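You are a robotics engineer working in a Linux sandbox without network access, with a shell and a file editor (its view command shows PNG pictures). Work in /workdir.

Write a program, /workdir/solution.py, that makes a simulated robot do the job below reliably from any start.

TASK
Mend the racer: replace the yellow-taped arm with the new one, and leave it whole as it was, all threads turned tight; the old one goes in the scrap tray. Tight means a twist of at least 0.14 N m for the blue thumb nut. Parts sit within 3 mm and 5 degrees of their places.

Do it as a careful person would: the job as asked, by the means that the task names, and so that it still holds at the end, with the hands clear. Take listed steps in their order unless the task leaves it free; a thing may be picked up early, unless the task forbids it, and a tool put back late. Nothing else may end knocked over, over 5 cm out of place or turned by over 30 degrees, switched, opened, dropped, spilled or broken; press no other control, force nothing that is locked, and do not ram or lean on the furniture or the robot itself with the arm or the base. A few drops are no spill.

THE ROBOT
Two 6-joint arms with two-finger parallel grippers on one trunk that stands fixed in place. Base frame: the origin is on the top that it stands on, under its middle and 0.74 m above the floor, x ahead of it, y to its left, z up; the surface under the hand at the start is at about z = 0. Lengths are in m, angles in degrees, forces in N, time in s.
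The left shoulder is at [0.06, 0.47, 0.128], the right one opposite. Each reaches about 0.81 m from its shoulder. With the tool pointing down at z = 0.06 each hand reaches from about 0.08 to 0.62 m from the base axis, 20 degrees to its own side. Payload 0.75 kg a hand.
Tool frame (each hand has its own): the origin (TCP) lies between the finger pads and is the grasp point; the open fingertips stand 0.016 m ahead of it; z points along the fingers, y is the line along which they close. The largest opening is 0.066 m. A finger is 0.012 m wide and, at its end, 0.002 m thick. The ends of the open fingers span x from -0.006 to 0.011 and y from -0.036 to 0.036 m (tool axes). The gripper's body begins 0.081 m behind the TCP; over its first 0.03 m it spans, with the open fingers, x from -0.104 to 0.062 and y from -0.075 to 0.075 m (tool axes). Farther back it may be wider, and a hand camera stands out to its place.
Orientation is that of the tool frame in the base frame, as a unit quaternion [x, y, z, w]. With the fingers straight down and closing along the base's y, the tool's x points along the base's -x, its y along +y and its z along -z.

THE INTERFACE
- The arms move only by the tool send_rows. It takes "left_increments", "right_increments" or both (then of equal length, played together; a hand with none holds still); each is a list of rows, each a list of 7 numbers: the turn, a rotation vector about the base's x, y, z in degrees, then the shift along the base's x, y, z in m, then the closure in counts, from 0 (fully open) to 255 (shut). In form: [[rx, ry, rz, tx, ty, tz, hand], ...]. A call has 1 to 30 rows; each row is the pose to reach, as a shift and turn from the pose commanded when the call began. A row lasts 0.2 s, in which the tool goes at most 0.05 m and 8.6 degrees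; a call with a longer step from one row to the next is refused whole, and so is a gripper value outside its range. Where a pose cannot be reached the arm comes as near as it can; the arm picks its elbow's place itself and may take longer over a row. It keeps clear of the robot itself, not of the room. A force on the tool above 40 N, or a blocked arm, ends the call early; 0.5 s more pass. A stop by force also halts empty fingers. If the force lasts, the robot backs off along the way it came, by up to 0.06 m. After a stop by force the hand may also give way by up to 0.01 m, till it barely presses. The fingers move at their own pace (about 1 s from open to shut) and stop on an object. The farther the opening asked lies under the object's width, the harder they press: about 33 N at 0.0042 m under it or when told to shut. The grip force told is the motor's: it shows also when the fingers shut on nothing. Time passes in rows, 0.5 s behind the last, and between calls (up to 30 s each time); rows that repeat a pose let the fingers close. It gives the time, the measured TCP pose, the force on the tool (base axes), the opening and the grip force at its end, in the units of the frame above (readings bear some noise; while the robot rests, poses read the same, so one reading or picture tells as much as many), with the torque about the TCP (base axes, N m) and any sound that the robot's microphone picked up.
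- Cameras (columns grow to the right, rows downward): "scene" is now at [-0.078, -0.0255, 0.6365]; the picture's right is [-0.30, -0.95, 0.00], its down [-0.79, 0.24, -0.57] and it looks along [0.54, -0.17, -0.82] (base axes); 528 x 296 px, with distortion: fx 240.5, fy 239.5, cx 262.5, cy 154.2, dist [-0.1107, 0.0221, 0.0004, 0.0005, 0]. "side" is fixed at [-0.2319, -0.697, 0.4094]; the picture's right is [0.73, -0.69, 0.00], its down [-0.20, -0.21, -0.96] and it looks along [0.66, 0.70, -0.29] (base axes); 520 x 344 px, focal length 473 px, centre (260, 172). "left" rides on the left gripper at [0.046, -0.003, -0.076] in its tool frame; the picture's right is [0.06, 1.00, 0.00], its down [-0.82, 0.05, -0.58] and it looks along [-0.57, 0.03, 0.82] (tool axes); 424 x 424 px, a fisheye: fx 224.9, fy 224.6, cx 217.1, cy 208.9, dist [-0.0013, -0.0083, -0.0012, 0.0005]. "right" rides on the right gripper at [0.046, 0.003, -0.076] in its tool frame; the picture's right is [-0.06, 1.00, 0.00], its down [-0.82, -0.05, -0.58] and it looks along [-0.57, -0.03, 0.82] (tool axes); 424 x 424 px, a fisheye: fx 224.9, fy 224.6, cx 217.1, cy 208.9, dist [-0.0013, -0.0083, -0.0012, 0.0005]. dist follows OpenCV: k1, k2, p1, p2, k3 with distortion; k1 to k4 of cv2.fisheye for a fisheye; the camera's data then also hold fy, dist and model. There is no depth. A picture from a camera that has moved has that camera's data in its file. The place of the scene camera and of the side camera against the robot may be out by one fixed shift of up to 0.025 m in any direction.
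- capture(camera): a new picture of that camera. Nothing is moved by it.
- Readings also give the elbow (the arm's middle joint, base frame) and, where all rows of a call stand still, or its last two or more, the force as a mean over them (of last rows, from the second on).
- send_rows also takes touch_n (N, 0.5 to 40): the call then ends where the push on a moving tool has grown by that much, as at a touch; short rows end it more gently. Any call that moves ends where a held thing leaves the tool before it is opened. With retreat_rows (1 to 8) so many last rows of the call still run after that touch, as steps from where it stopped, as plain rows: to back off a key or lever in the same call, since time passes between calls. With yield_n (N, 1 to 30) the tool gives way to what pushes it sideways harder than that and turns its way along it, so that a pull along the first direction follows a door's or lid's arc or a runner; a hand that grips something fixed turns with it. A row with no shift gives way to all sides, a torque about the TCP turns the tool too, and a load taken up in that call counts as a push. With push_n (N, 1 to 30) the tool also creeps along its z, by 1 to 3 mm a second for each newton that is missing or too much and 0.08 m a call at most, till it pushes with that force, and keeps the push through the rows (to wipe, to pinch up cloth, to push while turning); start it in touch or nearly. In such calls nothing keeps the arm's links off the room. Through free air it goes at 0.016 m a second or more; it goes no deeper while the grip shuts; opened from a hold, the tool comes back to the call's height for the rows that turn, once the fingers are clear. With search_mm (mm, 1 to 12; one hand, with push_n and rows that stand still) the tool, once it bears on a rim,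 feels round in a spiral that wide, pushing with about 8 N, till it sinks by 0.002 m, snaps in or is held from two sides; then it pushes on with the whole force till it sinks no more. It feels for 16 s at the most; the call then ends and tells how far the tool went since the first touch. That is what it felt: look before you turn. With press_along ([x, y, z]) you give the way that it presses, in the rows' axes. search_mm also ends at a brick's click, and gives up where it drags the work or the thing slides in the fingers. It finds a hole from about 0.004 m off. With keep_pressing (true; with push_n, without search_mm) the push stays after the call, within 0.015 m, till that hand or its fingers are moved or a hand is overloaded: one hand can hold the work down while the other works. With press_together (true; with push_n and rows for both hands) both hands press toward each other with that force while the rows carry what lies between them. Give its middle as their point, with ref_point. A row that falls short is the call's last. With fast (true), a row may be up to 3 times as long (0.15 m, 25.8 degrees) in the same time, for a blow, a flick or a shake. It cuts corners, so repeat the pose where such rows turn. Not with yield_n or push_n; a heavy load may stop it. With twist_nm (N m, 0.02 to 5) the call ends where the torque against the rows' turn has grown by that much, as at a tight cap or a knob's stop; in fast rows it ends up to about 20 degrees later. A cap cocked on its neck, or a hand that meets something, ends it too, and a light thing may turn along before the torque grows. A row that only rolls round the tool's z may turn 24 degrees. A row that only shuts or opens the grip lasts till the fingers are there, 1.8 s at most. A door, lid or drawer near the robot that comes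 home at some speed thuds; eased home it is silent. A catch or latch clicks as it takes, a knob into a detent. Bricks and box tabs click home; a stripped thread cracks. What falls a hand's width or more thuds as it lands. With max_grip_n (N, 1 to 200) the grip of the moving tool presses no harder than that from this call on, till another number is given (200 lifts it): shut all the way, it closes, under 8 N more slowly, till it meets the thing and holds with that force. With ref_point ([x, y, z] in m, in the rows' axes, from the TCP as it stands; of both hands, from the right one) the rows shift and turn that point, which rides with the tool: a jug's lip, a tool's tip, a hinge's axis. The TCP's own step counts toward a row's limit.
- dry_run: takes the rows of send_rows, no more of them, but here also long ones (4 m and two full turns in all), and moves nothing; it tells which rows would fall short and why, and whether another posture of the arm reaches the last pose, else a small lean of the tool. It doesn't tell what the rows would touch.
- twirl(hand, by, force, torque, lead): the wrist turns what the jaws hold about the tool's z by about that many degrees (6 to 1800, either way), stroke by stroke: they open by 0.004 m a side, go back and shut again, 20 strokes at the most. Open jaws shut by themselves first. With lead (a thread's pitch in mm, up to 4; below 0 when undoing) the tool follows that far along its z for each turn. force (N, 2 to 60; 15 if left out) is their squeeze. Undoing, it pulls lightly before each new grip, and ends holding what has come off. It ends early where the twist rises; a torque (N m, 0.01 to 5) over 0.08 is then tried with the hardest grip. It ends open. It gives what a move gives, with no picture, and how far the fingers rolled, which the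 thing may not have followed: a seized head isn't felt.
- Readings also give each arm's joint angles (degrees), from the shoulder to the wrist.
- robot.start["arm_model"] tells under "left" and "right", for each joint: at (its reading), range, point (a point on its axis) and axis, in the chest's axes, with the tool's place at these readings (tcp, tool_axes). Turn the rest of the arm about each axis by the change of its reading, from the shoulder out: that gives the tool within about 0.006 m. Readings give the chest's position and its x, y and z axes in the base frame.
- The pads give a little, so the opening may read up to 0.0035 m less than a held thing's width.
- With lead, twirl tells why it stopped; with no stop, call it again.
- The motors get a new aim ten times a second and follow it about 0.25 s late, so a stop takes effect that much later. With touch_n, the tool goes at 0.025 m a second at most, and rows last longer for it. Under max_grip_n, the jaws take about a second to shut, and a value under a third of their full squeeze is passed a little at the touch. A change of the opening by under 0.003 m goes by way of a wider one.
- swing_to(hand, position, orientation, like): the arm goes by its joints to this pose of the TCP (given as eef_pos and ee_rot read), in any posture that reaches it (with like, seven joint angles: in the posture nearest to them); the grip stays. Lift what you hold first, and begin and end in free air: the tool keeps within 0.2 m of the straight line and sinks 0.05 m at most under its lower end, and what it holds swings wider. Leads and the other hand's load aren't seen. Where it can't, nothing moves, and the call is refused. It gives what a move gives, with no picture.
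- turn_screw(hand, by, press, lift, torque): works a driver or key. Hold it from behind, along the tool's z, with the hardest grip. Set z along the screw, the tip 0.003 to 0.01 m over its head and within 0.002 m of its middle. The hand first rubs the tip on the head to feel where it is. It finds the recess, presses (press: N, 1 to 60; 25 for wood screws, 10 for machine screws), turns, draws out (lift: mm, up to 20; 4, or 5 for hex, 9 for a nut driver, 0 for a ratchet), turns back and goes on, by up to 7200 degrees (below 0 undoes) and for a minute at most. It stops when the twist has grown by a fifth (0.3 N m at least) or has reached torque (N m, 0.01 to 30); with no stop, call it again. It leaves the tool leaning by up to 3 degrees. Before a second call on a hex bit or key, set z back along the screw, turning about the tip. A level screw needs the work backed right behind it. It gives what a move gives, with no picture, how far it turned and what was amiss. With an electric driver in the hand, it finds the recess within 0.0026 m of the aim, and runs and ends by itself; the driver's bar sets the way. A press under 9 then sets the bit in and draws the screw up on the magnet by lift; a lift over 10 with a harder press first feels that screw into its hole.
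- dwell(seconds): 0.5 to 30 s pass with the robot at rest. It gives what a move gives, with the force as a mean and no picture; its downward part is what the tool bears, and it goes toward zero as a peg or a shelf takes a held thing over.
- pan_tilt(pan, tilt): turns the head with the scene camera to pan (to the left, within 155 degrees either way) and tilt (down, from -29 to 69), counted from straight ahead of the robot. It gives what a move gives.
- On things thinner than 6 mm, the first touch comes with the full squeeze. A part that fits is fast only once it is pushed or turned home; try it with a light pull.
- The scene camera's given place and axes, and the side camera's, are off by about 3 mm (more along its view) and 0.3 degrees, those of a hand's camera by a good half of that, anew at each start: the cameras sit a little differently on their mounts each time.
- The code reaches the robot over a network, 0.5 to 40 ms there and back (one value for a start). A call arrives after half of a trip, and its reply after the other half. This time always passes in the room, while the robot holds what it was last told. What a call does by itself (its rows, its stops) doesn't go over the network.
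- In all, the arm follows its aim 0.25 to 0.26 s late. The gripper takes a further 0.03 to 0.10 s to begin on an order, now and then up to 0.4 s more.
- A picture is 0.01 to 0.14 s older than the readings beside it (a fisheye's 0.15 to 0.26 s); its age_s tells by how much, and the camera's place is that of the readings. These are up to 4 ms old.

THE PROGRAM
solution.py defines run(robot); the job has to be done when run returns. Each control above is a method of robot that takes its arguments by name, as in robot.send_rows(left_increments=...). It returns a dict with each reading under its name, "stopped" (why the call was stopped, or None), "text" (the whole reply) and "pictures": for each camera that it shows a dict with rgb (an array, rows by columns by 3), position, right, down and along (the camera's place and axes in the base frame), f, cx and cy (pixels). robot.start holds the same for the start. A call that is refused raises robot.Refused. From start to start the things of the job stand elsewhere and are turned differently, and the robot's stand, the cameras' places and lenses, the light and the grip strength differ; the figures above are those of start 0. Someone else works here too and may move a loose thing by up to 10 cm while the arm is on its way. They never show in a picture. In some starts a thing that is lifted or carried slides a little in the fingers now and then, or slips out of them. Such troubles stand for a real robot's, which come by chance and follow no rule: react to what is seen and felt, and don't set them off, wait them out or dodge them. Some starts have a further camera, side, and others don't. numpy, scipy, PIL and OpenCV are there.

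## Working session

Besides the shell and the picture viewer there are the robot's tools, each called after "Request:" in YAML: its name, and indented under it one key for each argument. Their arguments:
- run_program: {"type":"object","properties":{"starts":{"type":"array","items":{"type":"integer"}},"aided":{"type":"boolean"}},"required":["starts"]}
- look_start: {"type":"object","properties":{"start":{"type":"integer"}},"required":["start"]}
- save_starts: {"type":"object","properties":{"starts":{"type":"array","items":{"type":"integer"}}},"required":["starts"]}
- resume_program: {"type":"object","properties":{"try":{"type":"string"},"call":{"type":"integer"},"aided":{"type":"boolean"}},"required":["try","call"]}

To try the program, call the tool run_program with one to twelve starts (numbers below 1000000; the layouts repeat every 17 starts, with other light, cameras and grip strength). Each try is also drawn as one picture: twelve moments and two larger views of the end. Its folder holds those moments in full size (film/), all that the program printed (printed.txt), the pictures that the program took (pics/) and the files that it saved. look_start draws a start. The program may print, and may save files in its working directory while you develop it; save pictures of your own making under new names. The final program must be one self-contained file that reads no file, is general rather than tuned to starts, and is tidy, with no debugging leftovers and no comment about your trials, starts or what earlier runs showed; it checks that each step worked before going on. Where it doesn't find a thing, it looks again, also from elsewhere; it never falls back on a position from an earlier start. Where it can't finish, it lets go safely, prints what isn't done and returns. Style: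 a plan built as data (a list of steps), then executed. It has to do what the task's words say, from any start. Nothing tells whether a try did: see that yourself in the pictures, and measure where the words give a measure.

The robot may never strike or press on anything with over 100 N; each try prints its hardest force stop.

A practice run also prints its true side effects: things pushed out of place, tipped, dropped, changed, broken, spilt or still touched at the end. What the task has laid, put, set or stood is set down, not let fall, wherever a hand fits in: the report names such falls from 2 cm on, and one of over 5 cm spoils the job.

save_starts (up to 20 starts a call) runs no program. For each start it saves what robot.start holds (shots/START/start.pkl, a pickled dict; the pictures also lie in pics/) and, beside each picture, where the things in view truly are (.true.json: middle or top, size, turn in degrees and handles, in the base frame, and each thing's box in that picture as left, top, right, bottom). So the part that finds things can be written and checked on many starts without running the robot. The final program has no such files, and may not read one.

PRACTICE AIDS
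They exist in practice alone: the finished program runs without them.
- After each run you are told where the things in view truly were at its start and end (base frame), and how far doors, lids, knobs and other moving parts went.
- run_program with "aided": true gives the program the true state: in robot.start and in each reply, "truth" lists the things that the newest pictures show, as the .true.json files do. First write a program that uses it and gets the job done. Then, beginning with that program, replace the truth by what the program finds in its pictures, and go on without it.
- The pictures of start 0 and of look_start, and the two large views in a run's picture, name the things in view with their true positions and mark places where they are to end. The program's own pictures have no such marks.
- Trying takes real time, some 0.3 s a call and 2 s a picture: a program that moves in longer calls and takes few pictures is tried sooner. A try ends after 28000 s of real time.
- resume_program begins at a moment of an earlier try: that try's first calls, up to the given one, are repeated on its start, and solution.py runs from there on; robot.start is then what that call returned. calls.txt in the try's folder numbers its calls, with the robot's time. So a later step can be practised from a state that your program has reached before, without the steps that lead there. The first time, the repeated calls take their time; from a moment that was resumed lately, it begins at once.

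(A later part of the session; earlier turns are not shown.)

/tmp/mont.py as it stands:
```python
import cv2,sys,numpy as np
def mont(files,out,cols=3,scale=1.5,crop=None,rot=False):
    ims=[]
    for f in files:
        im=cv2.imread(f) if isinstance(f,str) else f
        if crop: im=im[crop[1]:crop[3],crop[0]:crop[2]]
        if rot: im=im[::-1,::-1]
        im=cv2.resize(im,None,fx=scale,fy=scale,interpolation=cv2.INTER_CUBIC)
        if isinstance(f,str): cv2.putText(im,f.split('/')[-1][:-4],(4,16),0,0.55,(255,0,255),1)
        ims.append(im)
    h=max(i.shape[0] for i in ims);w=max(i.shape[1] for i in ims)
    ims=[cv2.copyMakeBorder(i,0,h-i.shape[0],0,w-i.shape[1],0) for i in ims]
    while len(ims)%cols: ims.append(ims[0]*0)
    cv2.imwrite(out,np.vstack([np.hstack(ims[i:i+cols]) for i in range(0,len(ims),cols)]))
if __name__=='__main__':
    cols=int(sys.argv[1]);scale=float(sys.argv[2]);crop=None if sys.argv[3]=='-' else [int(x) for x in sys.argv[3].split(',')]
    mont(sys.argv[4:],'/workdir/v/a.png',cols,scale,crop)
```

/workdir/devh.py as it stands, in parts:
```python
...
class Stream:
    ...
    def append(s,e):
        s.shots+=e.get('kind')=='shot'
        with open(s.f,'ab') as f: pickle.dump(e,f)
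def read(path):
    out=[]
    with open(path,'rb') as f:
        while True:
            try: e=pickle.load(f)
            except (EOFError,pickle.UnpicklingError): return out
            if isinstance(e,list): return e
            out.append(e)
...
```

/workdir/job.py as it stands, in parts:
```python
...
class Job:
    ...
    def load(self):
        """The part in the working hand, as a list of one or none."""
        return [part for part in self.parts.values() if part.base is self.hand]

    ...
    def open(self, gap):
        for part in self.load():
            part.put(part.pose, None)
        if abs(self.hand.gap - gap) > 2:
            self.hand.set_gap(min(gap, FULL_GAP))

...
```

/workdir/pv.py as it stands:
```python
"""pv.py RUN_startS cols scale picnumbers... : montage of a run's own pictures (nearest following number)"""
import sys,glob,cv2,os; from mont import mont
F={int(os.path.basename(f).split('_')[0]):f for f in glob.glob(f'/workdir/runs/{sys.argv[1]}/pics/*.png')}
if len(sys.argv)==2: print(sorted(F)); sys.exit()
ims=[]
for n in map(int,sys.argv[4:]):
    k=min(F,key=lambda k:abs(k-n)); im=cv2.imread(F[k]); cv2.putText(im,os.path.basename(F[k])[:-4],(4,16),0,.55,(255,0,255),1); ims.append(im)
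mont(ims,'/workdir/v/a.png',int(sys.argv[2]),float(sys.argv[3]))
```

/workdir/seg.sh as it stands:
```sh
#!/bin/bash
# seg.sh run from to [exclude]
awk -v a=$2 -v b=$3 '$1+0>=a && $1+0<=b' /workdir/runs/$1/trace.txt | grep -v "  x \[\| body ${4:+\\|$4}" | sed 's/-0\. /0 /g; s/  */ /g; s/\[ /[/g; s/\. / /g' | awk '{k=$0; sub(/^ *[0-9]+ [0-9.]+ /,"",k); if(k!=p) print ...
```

```bash
cd /workdir && grep -h "GONE\|block " runs/044_*/trace.txt | cut -c1-120
```

```text
  44   97.0 block 0.79 [  81. -176.    0.   -0.    0.   -0.]
  45   98.5 === look for the block on the board
 500  988.1 GONE rear nut 100 1.00
  38   85.0 block 0.68 [  80. -177.    0.    0.    0.  180.]
  39   86.6 === look for the block on the board
  38   84.5 block 0.45 [  81. -178.    0.   -0.   -0.   19.]
  39   86.1 === look for the block on the board
  36   83.5 block 0.32 [  81. -174.    0.   -0.    0.   -0.]
  37   85.1 === look for the block on the board
  36   80.5 block 0.76 [  81. -176.    0.   -0.   -0.   -0.]
  37   82.1 === look for the block on the board
  38   85.1 block 0.76 [  81. -175.    0.   -0.   -0.    1.]
  39   86.7 === look for the block on the board
```

```bash
cd /workdir && W=170 ./seg.sh 044_start4025 205 275 'zzzz' | head -70; python3 pv.py 044_start4025; python3 pv.py 044_start4025 4 0.9 205 215 222 226 232 240 250 256
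```

```text
 205 378.4 plate 0.98/323 by [0 0 -0.1] [-0.1 -0.1 0 ] err [-0.5 0 0.6] y-90 t1/0
 211 389.4 plate 0.96/345 by [0.8 -0.1 0 ] [-0.6 0.1 -0.5] err [-0.5 0.2 0.5] y90 t1/0
 216 398.9 wider 0.44/62 at [342.9 -132.9 0.1 -0.1 0 -0.6] by [-2.1 -0.2 0.3] [-0.1 0.1 0.2]
 216 398.9 plate 0.92/322 by [-0.7 0 0.1] [-0.1 1.1 0.5] err [1.9 -1.1 0.3] y-90 t1/1
 224 413.7 wider 0.29/75 at [328.7 -140.5 0.2 -0.1 -0.1 -2.7] by [-16.3 -7.7 0.4] [-0.1 -0.1 -1.8]
 224 413.7 TROUBLE take off the clamp plate: the racer is not where it was
 229 424.6 wider 0.39/157 at [347.1 -130.9 0.2 0 0 -1.7] by [2 1.9 0.4] [0 0 -0.8]
 229 424.6 take plate right False 29.8 [463 -140 31 0 -20 -1.] [280 78 31 15 -16 88.] t0
 234 434.8 wider 0.35/184 at [345 -135.4 0.4 0.1 0.1 0.5] by [-0.1 -2.6 0.6] [0 0.2 1.3]
 234 434.8 plate 0.53/110 by [-8 2.7 0.8] [0.1 0.1 0.2] err [8.9 -0.4 1 ] y90 t0/0
 236 440.2 wider 0.31/166 at [345.2 -134.5 0.7 -0.2 0 0.2] by [0.2 -1.8 0.9] [-0.2 0 1 ]
 236 440.2 plate 0.77/146 by [-6.8 0.1 0 ] [0 1.1 -0.2] err [2.9 -0.4 0.9] y90 t1/0
 241 452.3 wider 0.30/156 at [345.5 -133.6 0.6 -0.3 0.1 -0.4] by [0.5 -0.9 0.7] [-0.3 0.2 0.4]
 241 452.3 plate 0.88/177 by [-1.8 0.6 -0.1] [0.1 2.5 0.2] err [3 -0.6 0 ] y90 t3/0
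 245 466.1 plate 0.87/281 by [-0.1 0.5 0.3] [2.4 0 -0.2] err [2.9 0.2 1.1] y-90 t2/3
 250 474.1 plate 0.97/286 by [-0.2 -0.4 0.7] [-2.6 0.2 0.1] err [3.2 1.6 0.9] y90 t3/0
 251 475.4 === take off the clamp plate
 251 475.4 take old arm right False 27.4 [265 -203 55 -29 3 167.] [423 17 59 28 5 -156.] t0
 255 484.9 wider 0.26/103 at [339.3 -139.6 0.1 0.1 -0.1 -2.7] by [-5.8 -6.9 0.2] [0 -0.1 -1.8]
 255 484.9 TROUBLE lay the taped arm in the scrap tray: the racer is not where it was
 258 493.5 wider 0.28/116 at [346.9 -132.3 0 0 0 -0.8] by [1.9 0.4 0.1] [0 0.1 0 ]
 258 493.5 spot racer 0
 261 499.2 wider 0.26/108 at [348.3 -130.1 -0.3 0 0.1 -1.9] by [3.3 2.6 -0.2] [-0.1 0.1 -1.1]
 261 499.2 spot racer 0
 264 505.5 wider 0.31/131 at [347.4 -132.3 0.5 0 0 -0.2] by [2.3 0.4 0.7] [0 0 0.6]
 264 505.5 take old arm right False 27.4 [263 -204 54 -46 0 173.] [423 31 58 39 11 -144.] t0
 267 512.9 wider 0.21/98 at [338.3 -140.5 -0.4 -0.1 -0.1 -3.1] by [-6.7 -7.8 -0.2] [-0.2 0 -2.3]
 267 512.9 TROUBLE lay the taped arm in the scrap tray: the racer is not where it was
 270 522.3 wider 0.30/121 at [348.1 -131 -0.4 0 0.1 -1.1] by [3.1 1.7 -0.3] [0 0.1 -0.3]
 270 522.3 spot racer 0
 273 527.8 wider 0.28/115 at [348.8 -129.9 -0.4 0 0.1 -2 ] by [3.7 2.8 -0.3] [-0.1 0.1 -1.2]
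 273 527.8 spot racer 0
[0, 5, 7, 11, 14, 18, 22, 23, 28, 32, 36, 40, 42, 45, 49, 56, 58, 63, 69, 75, 85, 88, 96, 103, 110, 120, 127, 134, 141, 144, 147, 152, 158, 167, 171, 178, 185, 191, 198, 204, 211, 218, 221, 223, 229, 234, 239, 242, 248, 254, 262, 268, 273, 275, 281, 285, 291, 296, 299, 303, 306, 309, 312, 316, 319, 322, 325, 329, 332, 334, 337, 340, 344, 348, 352, 355, 359, 361, 364, 367, 370, 374, 377, 380]
```

View /workdir/v/a.png

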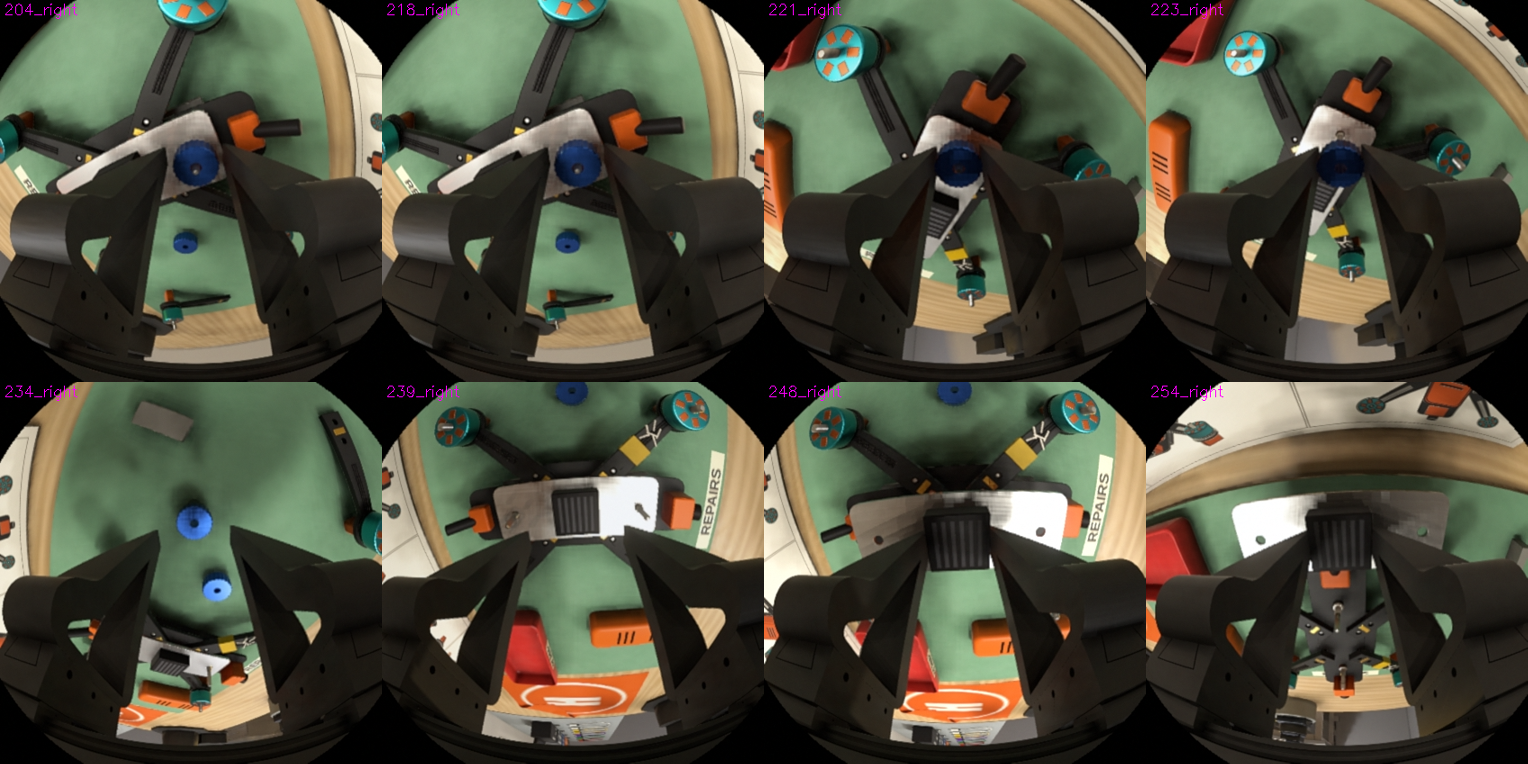

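View /workdir/runs/044_start4025/film.png

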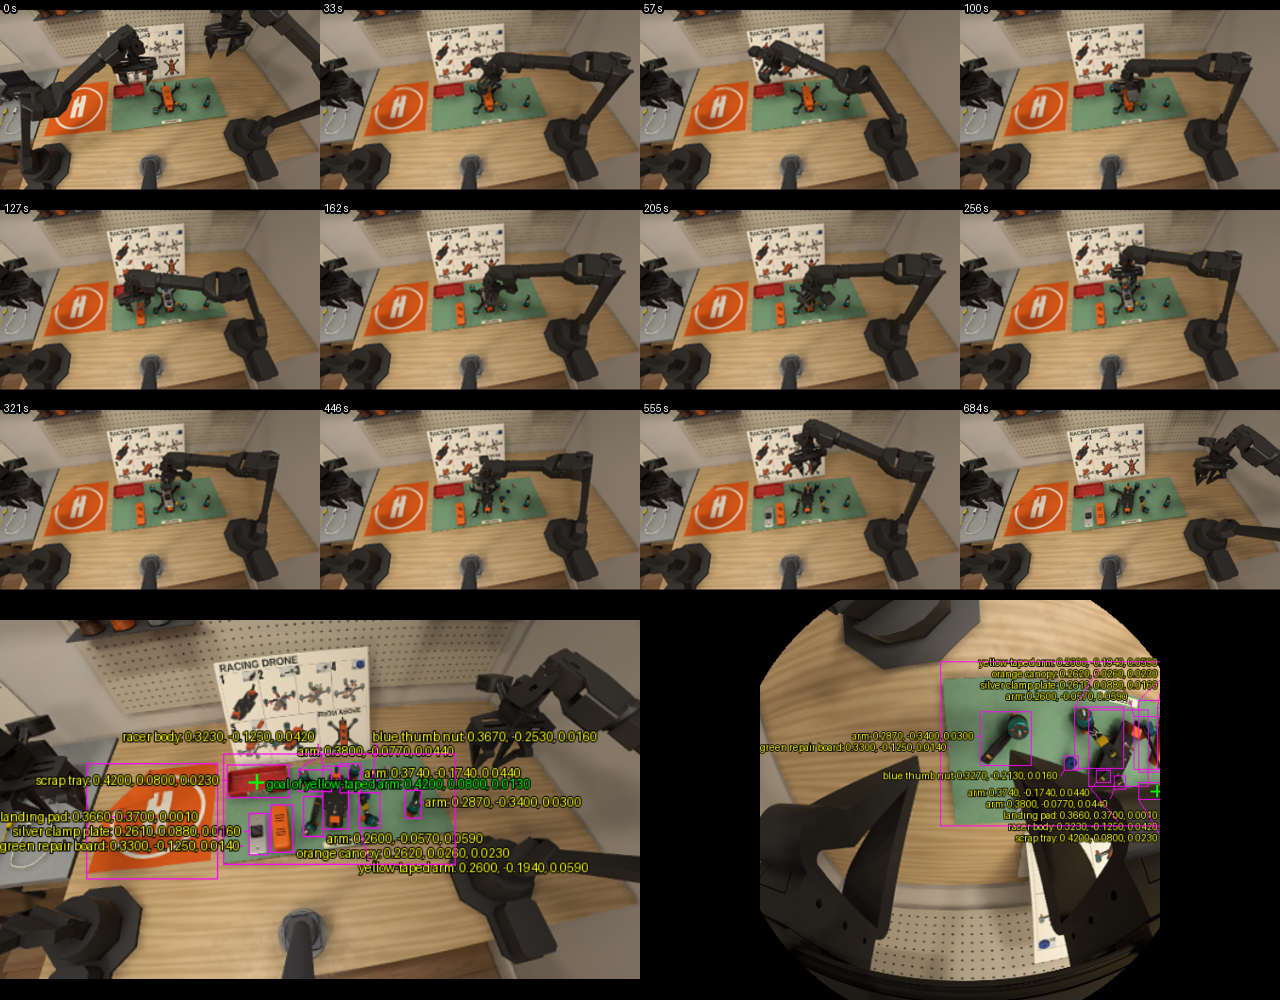

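View /workdir/runs/044_start4020/film.png

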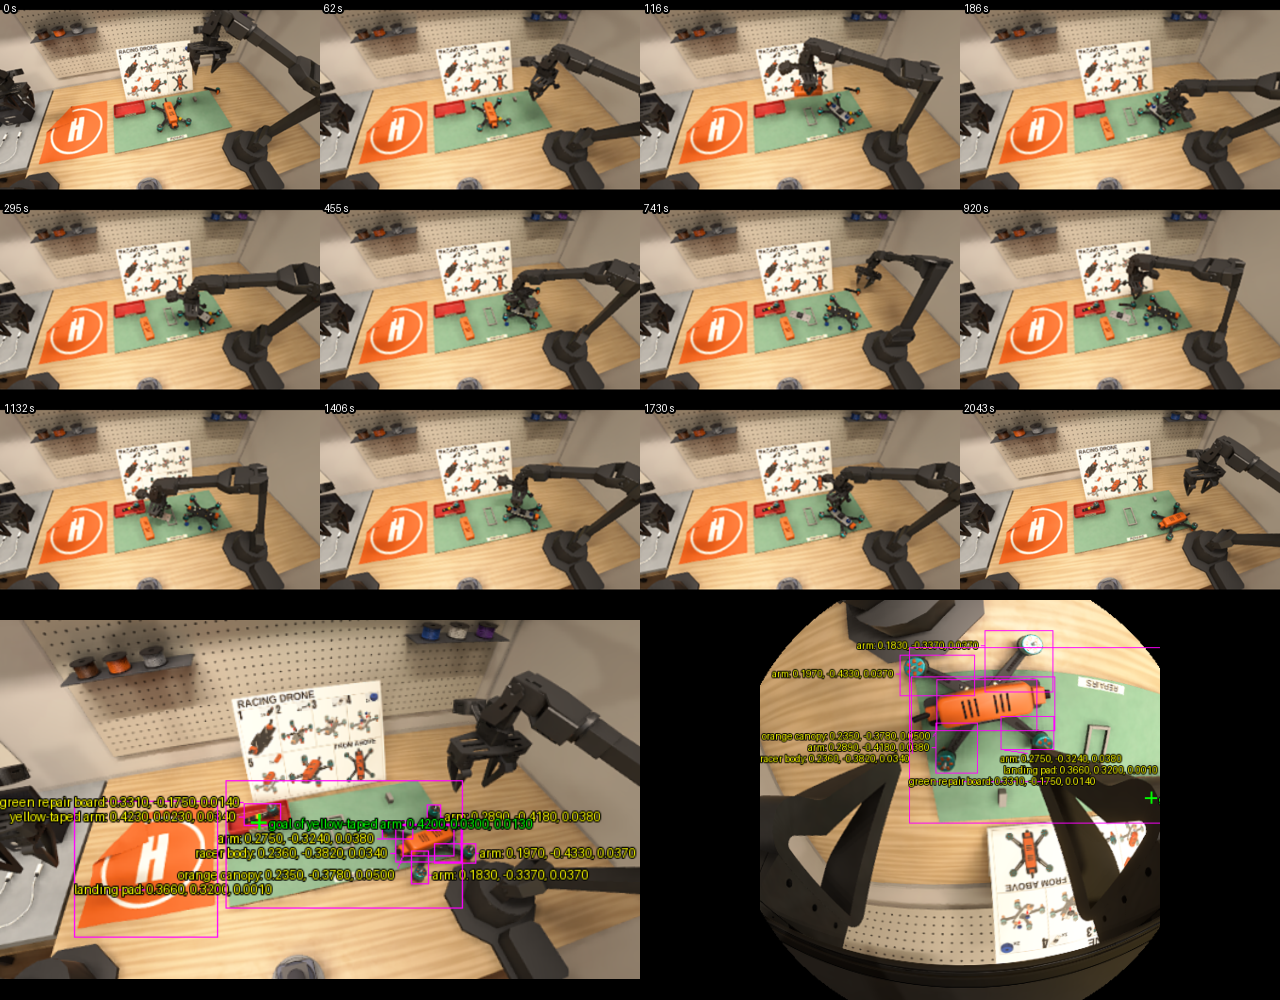

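```bash
cd /workdir && W=170 ./seg.sh 044_start4020 36 60 'zzzz' | head -30; grep -v " body " runs/044_start4025/trace.txt | awk '$1>=194 && $1<=230' | cut -c1-170 | grep -v "stroke\|regrip\|height"; python3 - <<'E'
import dv,numpy as np,cv2
from devh import read
from mont import mont
ims=[]
for d,a,b in (('044_start4020',36,56),('044_start4025',200,230)):
    L=read(f'runs/{d}/log.pkl')
    for e in L:
        if a<=e['n']<=b:
            if e['kind']=='shot':
                t=[x for x in e['truth'] or [] if x['name']=='racer body']
                print(e['n'],'shot',t and (t[0]['centre'],t[0]['yaw'],t[0]['tilt']))
                im=np.ascontiguousarray(e['pic']['rgb'][...,::-1]); cv2.putText(im,f"{d[-4:]} {e['n']}",(4,16),0,.55,(255,0,255),1); ims.append(im)
            else: print(e['n'],e['kind'],e['o']['time_s'],e['o']['right_eef_pos'],e['o']['right_force'],e['o']['right_finger_gap'],e['o'].get('heard'))
mont(ims,'v/a.png',5,0.72)
E
```

```text
 36 80.5 block 0.76 [81 -176 0 0 0 -0.]
 37 82.1 === look for the block on the board
 37 82.1 take canopy right False 43.5 [332 -169 61 0 0 0.] [303 -320 32 0 0 0.] t0
 40 87.8 canopy 0.98/307 by [-0.3 0 0.1] [0 0.2 -0.1] err [-0.1 0.2 -0.2] y-90 t0/0
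 42 90.5 canopy 0.96/366 by [-0.1 0 0.1] [-0.1 0.1 0 ] err [-0.2 0.3 -0.3] y-90 t0/0
 46 97.3 wider 0.34/95 at [331.4 -169.7 0.1 0 0 0.5] by [2.3 2.5 0.2] [-0.1 0.1 0.1]
 46 97.3 canopy 0.98/418 by [0.4 0.3 0.3] [-0.1 0 0 ] err [0.1 0.4 0.7] y-90 t1/0
 50 106.8 wider 0.16/29 at [319.7 -169 -0.2 0 0 2.5] by [-9.4 3.2 -0.1] [-0.1 0.1 2.1]
 50 106.8 TROUBLE take off the canopy: the racer is not where it was
 52 112.2 ! send_rows ['heard: pop']
 54 116.4 wider 0.03/4 at [317.2 -155.5 0 0 0 -3.5] by [-11.9 16.8 0.1] [-0.1 0.1 -3.9]
 54 116.4 spot racer 0
 57 123.4 spot racer 4 0.85/275 at [300.8 -323.1 8.8 6.9 -2.6 -151.4] by [0 0 0.] [0 0 0.]
 57 123.4 take canopy right False 43.5 [284 -243 195 20 -23 12.] [283 -40 32 0 0 8.] t0
 60 133.6 canopy 0.96/428 by [0.2 0.3 -0.2] [0.3 -0.2 0.1] err [-0.4 -0.5 -0.6] y90 t0/0
 198  367.0 rear nut 0.79/48 by [ 0.2 -0.6 -0.1] [-0.1 -0.2 -0. ] err [ 0.2  0.7 -0.3] y0 t0/0
 199  368.3 === take off the rear nut
 199  368.3 take plate right False 29.8 [ 344. -130.   56.    0.   -0.   89.] [ 457. -140.   30.    0.    0.  179.] t0
 203  375.6 plate 0.99/298 by [ 0. -0.7 0.3] [-0.4 0. 0.2] err [-0.4 -0.2  0.9] y-90 t0/0
 205  378.4 plate 0.98/323 by [ 0. 0. -0.1] [-0.1 -0.1 0. ] err [-0.5 -0.   0.6] y-90 t1/0
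 211  389.4 plate 0.96/345 by [ 0.8 -0.1 0. ] [-0.6 0.1 -0.5] err [-0.5  0.2  0.5] y90 t1/0
 216  398.9 wider 0.44/62 at [ 342.9 -132.9 0.1 -0.1 0. -0.6] by [-2.1 -0.2 0.3] [-0.1 0.1 0.2]
 216  398.9 plate 0.92/322 by [-0.7 -0. 0.1] [-0.1 1.1 0.5] err [ 1.9 -1.1  0.3] y-90 t1/1
 224  413.7 wider 0.29/75 at [ 328.7 -140.5 0.2 -0.1 -0.1 -2.7] by [-16.3 -7.7 0.4] [-0.1 -0.1 -1.8]
 224  413.7 TROUBLE take off the clamp plate: the racer is not where it was
 229  424.6 wider 0.39/157 at [ 347.1 -130.9 0.2 0. -0. -1.7] by [2. 1.9 0.4] [-0. 0. -0.8]
 229  424.6 take plate right False 29.8 [ 463. -140.   31.   -0.  -20.   -1.] [280.  78.  31.  15. -16.  88.] t0
36 shot ([0.334, -0.175, 0.034], -90.0, 0)
37 dwell 82.1 [0.3942, -0.3726, 0.2074] [0.7, 0.1, 0.3] 0.0659 None
38 send_rows 86.8 [0.3358, -0.1747, 0.1001] [-0.8, -0.5, -0.3] 0.0659 None
39 send_rows 87.8 [0.3363, -0.1754, 0.1003] [-0.5, 0.0, -0.4] 0.0618 None
40 shot ([0.334, -0.175, 0.034], -90.0, 0)
41 send_rows 90.5 [0.3338, -0.1768, 0.0771] [0.0, -0.8, -0.1] 0.0618 None
42 shot ([0.334, -0.175, 0.034], -90.0, 0)
43 send_rows 93.2 [0.334, -0.1769, 0.0581] [-0.2, -0.4, -0.6] 0.0618 None
44 send_rows 94.9 [0.3346, -0.1763, 0.0583] [0.9, 0.0, -0.5] 0.0417 None
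45 send_rows 97.3 [0.3346, -0.1765, 0.068] [0.7, 0.0, -4.4] 0.0417 None
46 shot ([0.334, -0.175, 0.044], -90.0, 0)
47 send_rows 101.3 [0.3337, -0.1774, 0.0945] [0.4, 1.2, -4.9] 0.0417 None
48 send_rows 104.7 [0.305, -0.325, 0.1012] [1.7, 0.0, -3.4] 0.0417 None
49 send_rows 106.8 [0.3019, -0.3265, 0.0643] [1.1, -0.1, -4.7] 0.0417 None
50 shot ([0.302, -0.325, 0.039], -90.0, 0)
51 send_rows 110.7 [0.3026, -0.3257, 0.0963] [-1.5, 0.0, -4.5] 0.0417 None
52 send_rows 112.2 [0.3027, -0.3255, 0.0964] [-0.1, 0.3, 0.1] 0.0417 pop
53 send_rows 116.4 [0.3426, -0.157, 0.2068] [0.5, -0.6, -0.6] 0.0417 None
54 shot ([0.301, -0.324, 0.044], -62.0, 5)
55 send_rows 119.3 [0.342, -0.1574, 0.207] [-1.0, -2.3, -1.9] 0.0417 None
56 send_rows 123.4 [0.2871, -0.2465, 0.1924] [1.2, -0.3, 0.4] 0.0417 None
200 send_rows 371.4 [0.3666, -0.256, 0.0945] [0.6, -0.5, -0.4] 0.0361 None
201 send_rows 374.7 [0.3302, -0.1308, 0.0977] [0.7, 0.2, -1.3] 0.0361 None
202 send_rows 375.6 [0.3307, -0.1305, 0.0977] [1.8, 1.1, 0.5] 0.0482 None
203 shot ([0.334, -0.126, 0.034], -90.0, 0)
204 send_rows 378.4 [0.3301, -0.1321, 0.0756] [-0.1, -1.4, -0.5] 0.0482 None
205 shot ([0.334, -0.126, 0.034], -90.0, 0)
206 send_rows 380.9 [0.3324, -0.1312, 0.0566] [-0.5, 0.3, -0.4] 0.0482 None
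207 send_rows 382.8 [0.3291, -0.1288, 0.0568] [0.8, 0.9, 0.1] 0.0482 None
208 send_rows 384.7 [0.3314, -0.1302, 0.0568] [1.0, 2.9, 0.3] 0.0482 None
209 send_rows 386.4 [0.3318, -0.1304, 0.0568] [2.1, 1.3, 0.8] 0.0294 None
210 send_rows 389.4 [0.3307, -0.1314, 0.0877] [-0.1, 1.6, -0.7] 0.0294 None
211 shot ([0.334, -0.126, 0.034], -90.0, 0)
212 send_rows 391.7 [0.331, -0.1316, 0.0983] [0.5, -0.8, -0.9] 0.0294 None
213 send_rows 393.6 [0.3304, -0.131, 0.0987] [0.3, 0.7, -1.5] 0.0294 None
214 send_rows 396.7 [0.4416, -0.1379, 0.0996] [-1.9, -1.0, -1.8] 0.0294 None
215 send_rows 398.9 [0.4439, -0.1385, 0.0698] [-0.5, -0.3, 0.3] 0.0294 None
216 shot ([0.337, -0.126, 0.039], -90.0, 7)
217 send_rows 402.3 [0.4465, -0.1393, 0.0449] [-0.2, -2.0, 4.2] 0.0294 None
218 send_rows 404.2 [0.4455, -0.1396, 0.0442] [0.3, -0.6, 4.3] 0.0294 None
219 send_rows 406.2 [0.4446, -0.1401, 0.0421] [0.4, -0.6, 4.0] 0.0294 None
220 send_rows 408.1 [0.4448, -0.1396, 0.0415] [0.1, -0.6, 3.4] 0.0294 None
221 send_rows 410.4 [0.4468, -0.1386, 0.0376] [1.2, -0.7, 9.7] 0.0294 None
222 send_rows 411.4 [0.4473, -0.1384, 0.0375] [2.1, -0.9, 7.0] 0.0438 None
223 send_rows 413.7 [0.4426, -0.1367, 0.0619] [1.7, 1.7, 1.6] 0.0443 None
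224 shot ([0.326, -0.124, 0.042], -100.0, 0)
225 send_rows 417.2 [0.441, -0.1366, 0.0876] [-0.7, 0.6, -0.3] 0.0443 None
226 send_rows 419.2 [0.4396, -0.1371, 0.0919] [-1.3, -0.8, 0.2] 0.0443 None
227 send_rows 421.1 [0.4395, -0.1367, 0.0921] [0.9, 0.9, 1.1] 0.0443 None
228 send_rows 424.6 [0.3344, -0.1105, 0.2125] [0.9, 1.9, 1.3] 0.0443 None
229 shot ([0.326, -0.124, 0.042], -100.0, 0)
230 send_rows 427.9 [0.334, -0.1114, 0.2121] [-0.7, -0.6, 0.6] 0.0443 None
```

View /workdir/v/a.png

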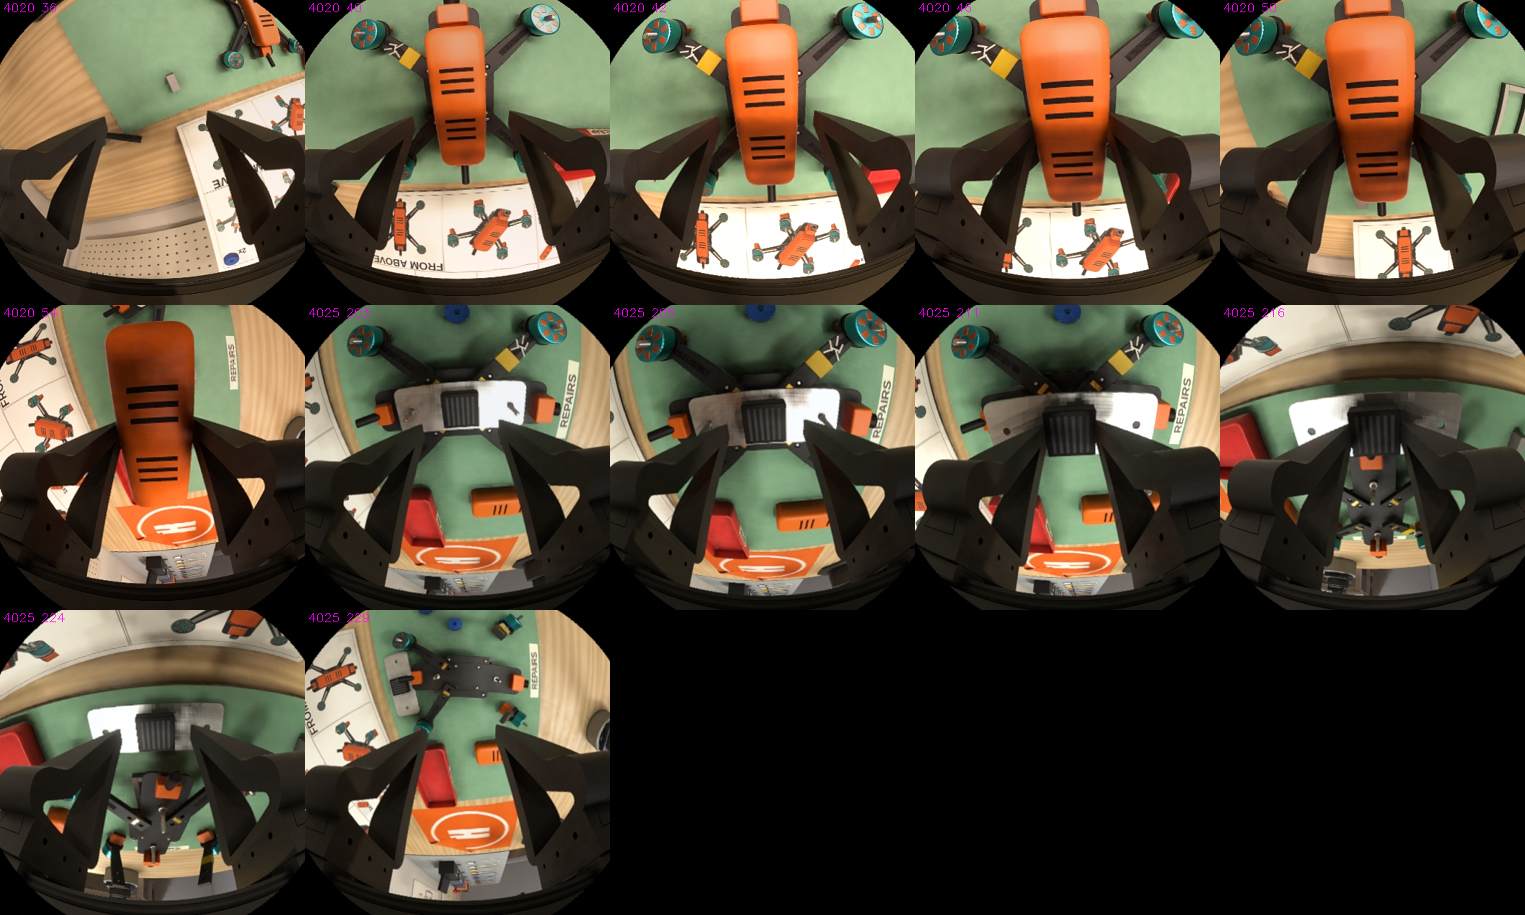

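```bash
cd /workdir && cat > t49.py <<'E'
import glob,pickle,numpy as np
for d in sorted(glob.glob('runs/0[34]*')):
    try: f=open(d+'/log.pkl','rb')
    except OSError: continue
    L=[]
    while len(L)<85:
        try: L.append(pickle.load(f))
        except Exception: break
    L=[e for e in L if isinstance(e,dict)]
    for i,e in enumerate(L):
        if e['kind']=='send_rows' and 0.039<e['o'].get('right_finger_gap',0)<0.045 and e['o']['right_grip_force']>5 and i+2<len(L):
            n=L[i+1]; s=L[i+2]; t=[x for x in s.get('truth') or [] if x['name']=='racer body']
            rows=np.array(list(n['k'].values())[0])
            print(d[5:],e['n'],'grip',e['o']['right_grip_force'],'rose',round(1000*(n['o']['right_eef_pos'][2]-e['o']['right_eef_pos'][2]),1),'fz',n['o']['right_force'][2],n['o'].get('heard'),t and (t[0]['centre'][2],t[0]['tilt']),np.round(1000*rows[:4,5],1), [l for l in n['o']['text'].split('\n') if 'heard' in l])
            break
E
timeout 120 python3 t49.py | tail -60; grep -h "pop\|snap" runs/04*/trace.txt | awk '{print $NF}' | sort | uniq -c
```

```text
031_start6 46 grip 15.4 rose 13.6 fz -0.4 pop (0.034, 0) [11.4 16.1 20.8 20.8] ['heard: pop']
031_start7 43 grip 15.1 rose 10.8 fz -1.4 pop (0.034, 0) [12.5 17.2 21.8 21.8] ['heard: pop']
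033_start1 44 grip 16.0 rose 13.3 fz 0.0 pop (0.034, 0) [11.5 16.2 20.9 20.9] ['heard: pop']
033_start10 41 grip 15.8 rose 11.9 fz 0.3 pop (0.034, 0) [11.1 15.8 20.4 20.4] ['heard: pop']
033_start13 42 grip 15.9 rose 12.3 fz -1.0 pop (0.034, 0) [11.8 16.6 21.3 21.3] ['heard: pop']
033_start15 44 grip 15.8 rose 12.1 fz -1.1 pop (0.034, 0) [11.2 15.9 20.6 20.6] ['heard: pop']
033_start2 42 grip 15.2 rose 11.8 fz -0.5 pop (0.034, 0) [11.2 15.8 20.5 20.5] ['heard: pop']
033_start4 44 grip 15.8 rose 9.9 fz 0.6 pop (0.034, 0) [13.5 18.1 22.8 22.8] ['heard: pop']
033_start8 41 grip 16.0 rose 14.9 fz -0.2 pop (0.034, 0) [11.3 16.  20.6 20.6] ['heard: pop']
033_start9 64 grip 16.0 rose 11.2 fz -1.4 pop (0.034, 0) [11.1 15.8 20.5 20.5] ['heard: pop']
034_start10 42 grip 15.7 rose 12.1 fz 0.1 pop (0.034, 0) [11.8 16.4 21.1 21.1] ['heard: pop']
034_start13 44 grip 16.4 rose 12.7 fz 0.1 pop (0.034, 0) [11.5 16.2 20.9 20.9] ['heard: pop']
034_start2 43 grip 15.8 rose 11.3 fz -0.7 pop (0.034, 0) [12.1 16.7 21.4 21.4] ['heard: pop']
034_start9 69 grip 16.1 rose 10.2 fz -0.5 pop (0.034, 0) [11.6 16.3 21.  21. ] ['heard: pop']
035_start0 44 grip 15.0 rose 10.8 fz -0.6 pop (0.034, 0) [11.7 16.4 21.1 21.1] ['heard: pop']
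035_start10 42 grip 15.7 rose 12.1 fz 0.0 pop (0.034, 0) [11.  15.7 20.4 20.4] ['heard: pop']
035_start14 43 grip 15.2 rose 14.3 fz 0.2 pop (0.034, 0) [12.9 17.5 22.2 22.2] ['heard: pop']
035_start16 43 grip 16.1 rose 8.9 fz -0.2 pop (0.034, 0) [13.4 18.  22.7 22.7] ['heard: pop']
035_start2 42 grip 15.8 rose 11.6 fz -1.1 pop (0.034, 0) [11.8 16.4 21.1 21.1] ['heard: pop']
035_start3 44 grip 15.8 rose 12.9 fz 0.2 pop (0.034, 0) [11.3 16.  20.6 20.6] ['heard: pop']
035_start4 42 grip 15.7 rose 8.8 fz -0.5 pop (0.034, 0) [11.9 16.6 21.3 21.3] ['heard: pop']
035_start7 45 grip 16.8 rose 8.9 fz -0.7 pop (0.034, 0) [12.7 17.4 22.1 22.1] ['heard: pop']
036_start0 42 grip 15.8 rose 11.8 fz -0.7 pop (0.034, 0) [11.4 16.1 20.7 20.7] ['heard: pop']
036_start10 41 grip 15.8 rose 11.7 fz -0.3 pop (0.034, 0) [11.8 16.5 21.1 21.1] ['heard: pop']
036_start3 44 grip 16.4 rose 12.8 fz -0.6 pop (0.034, 0) [11.  15.7 20.3 20.3] ['heard: pop']
036_start4 42 grip 15.8 rose 9.8 fz -0.7 pop (0.034, 0) [11.5 16.2 20.9 20.9] ['heard: pop']
037_start11 45 grip 15.6 rose 12.6 fz -0.7 pop (0.034, 0) [12.  16.6 21.3 21.3] ['heard: pop']
037_start5 44 grip 16.4 rose 12.6 fz -0.3 pop (0.034, 0) [11.5 16.2 20.9 20.9] ['heard: pop']
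037_start6 42 grip 15.6 rose 12.8 fz -1.2 pop (0.034, 0) [11.1 15.8 20.5 20.5] ['heard: pop']
037_start7 46 grip 16.2 rose 9.9 fz -1.3 pop (0.034, 0) [12.5 17.2 21.9 21.9] ['heard: pop']
038_start2000 42 grip 15.9 rose 10.7 fz 0.2 pop (0.034, 0) [12.6 17.2 21.9 21.9] ['heard: pop']
038_start2003 44 grip 16.4 rose 9.3 fz -1.4 pop (0.034, 0) [14.4 19.1 23.7 23.7] ['heard: pop']
038_start2007 44 grip 16.2 rose 13.1 fz -1.3 pop (0.034, 0) [11.4 16.1 20.8 20.8] ['heard: pop']
038_start2013 42 grip 15.6 rose 8.3 fz -0.3 pop (0.034, 0) [12.9 17.6 22.3 22.3] ['heard: pop']
038_start2014 49 grip 16.5 rose 12.5 fz -0.1 pop (0.034, 0) [11.  15.7 20.4 20.4] ['heard: pop']
038_start2015 68 grip 15.8 rose 12.8 fz -0.4 pop (0.034, 0) [10.9 15.6 20.3 20.3] ['heard: pop']
039_start2005 46 grip 15.9 rose 11.0 fz -1.4 pop (0.034, 0) [13.2 17.9 22.5 22.5] ['heard: pop']
039_start2006 42 grip 16.5 rose 11.5 fz -0.6 pop (0.034, 0) [11.5 16.2 20.9 20.9] ['heard: pop']
039_start2008 46 grip 15.1 rose 12.0 fz -1.5 pop (0.034, 0) [12.  16.7 21.3 21.3] ['heard: pop']
039_start2010 42 grip 16.4 rose 9.0 fz -1.5 pop (0.034, 0) [12.2 16.9 21.6 21.6] ['heard: pop']
039_start2016 43 grip 16.3 rose 12.2 fz -0.8 pop (0.034, 0) [11.3 15.9 20.6 20.6] ['heard: pop']
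039_start2018 45 grip 15.8 rose 11.4 fz -0.2 pop (0.034, 0) [11.7 16.4 21.1 21.1] ['heard: pop']
039_start2020 45 grip 15.4 rose 11.1 fz -0.7 None (0.034, 0) [14.9 19.6 24.3 24.3] []
039_start2030 42 grip 15.7 rose 10.1 fz -0.3 pop (0.034, 0) [12.4 17.1 21.8 21.8] ['heard: pop']
041_start3006 45 grip 16.3 rose 12.1 fz -1.3 pop (0.034, 0) [13.3 18.  22.6 22.6] ['heard: pop']
041_start3008 47 grip 16.6 rose 10.2 fz -0.3 None (0.034, 0) [14.5 19.2 23.9 23.9] []
041_start3010 45 grip 15.9 rose 13.4 fz -0.1 pop (0.034, 0) [10.8 15.5 20.2 20.2] ['heard: pop']
041_start3011 45 grip 16.1 rose 11.9 fz -1.0 pop (0.034, 0) [11.7 16.3 21.  21. ] ['heard: pop']
041_start3013 42 grip 15.8 rose 8.8 fz -0.8 pop (0.034, 0) [12.5 17.1 21.8 21.8] ['heard: pop']
041_start3017 43 grip 15.6 rose 14.3 fz -0.6 None (0.034, 0) [11.  15.7 20.4 20.4] []
042_start3005 44 grip 15.6 rose 12.9 fz -0.6 None (0.034, 0) [11.1 15.8 20.5 20.5] []
042_start3007 50 grip 15.4 rose 11.7 fz -0.3 pop (0.034, 0) [11.9 16.6 21.3 21.3] ['heard: pop']
042_start3016 44 grip 15.3 rose 9.6 fz -1.0 pop (0.034, 0) [12.5 17.2 21.9 21.9] ['heard: pop']
042_start3034 49 grip 16.2 rose 14.3 fz -0.1 pop (0.034, 0) [10.4 15.1 19.8 19.8] ['heard: pop']
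044_start2014 52 grip 16.1 rose 13.0 fz 0.4 pop (0.034, 0) [11.9 16.6 21.3 21.3] ['heard: pop']
044_start3007 49 grip 15.2 rose 12.9 fz -0.3 pop (0.034, 0) [11.5 16.2 20.9 20.9] ['heard: pop']
044_start3010 47 grip 15.5 rose 12.5 fz -0.3 pop (0.034, 0) [11.6 16.3 21.  21. ] ['heard: pop']
044_start3013 45 grip 15.8 rose 9.6 fz -0.1 pop (0.034, 0) [11.8 16.5 21.2 21.2] ['heard: pop']
044_start4020 44 grip 16.5 rose 9.7 fz -4.4 None (0.044, 0) [11.4 16.1 20.8 20.8] []
044_start4025 47 grip 16.1 rose 12.4 fz -1.4 pop (0.034, 0) [11.5 16.2 20.9 20.9] ['heard: pop']
     16 pop']
     15 snap']
```

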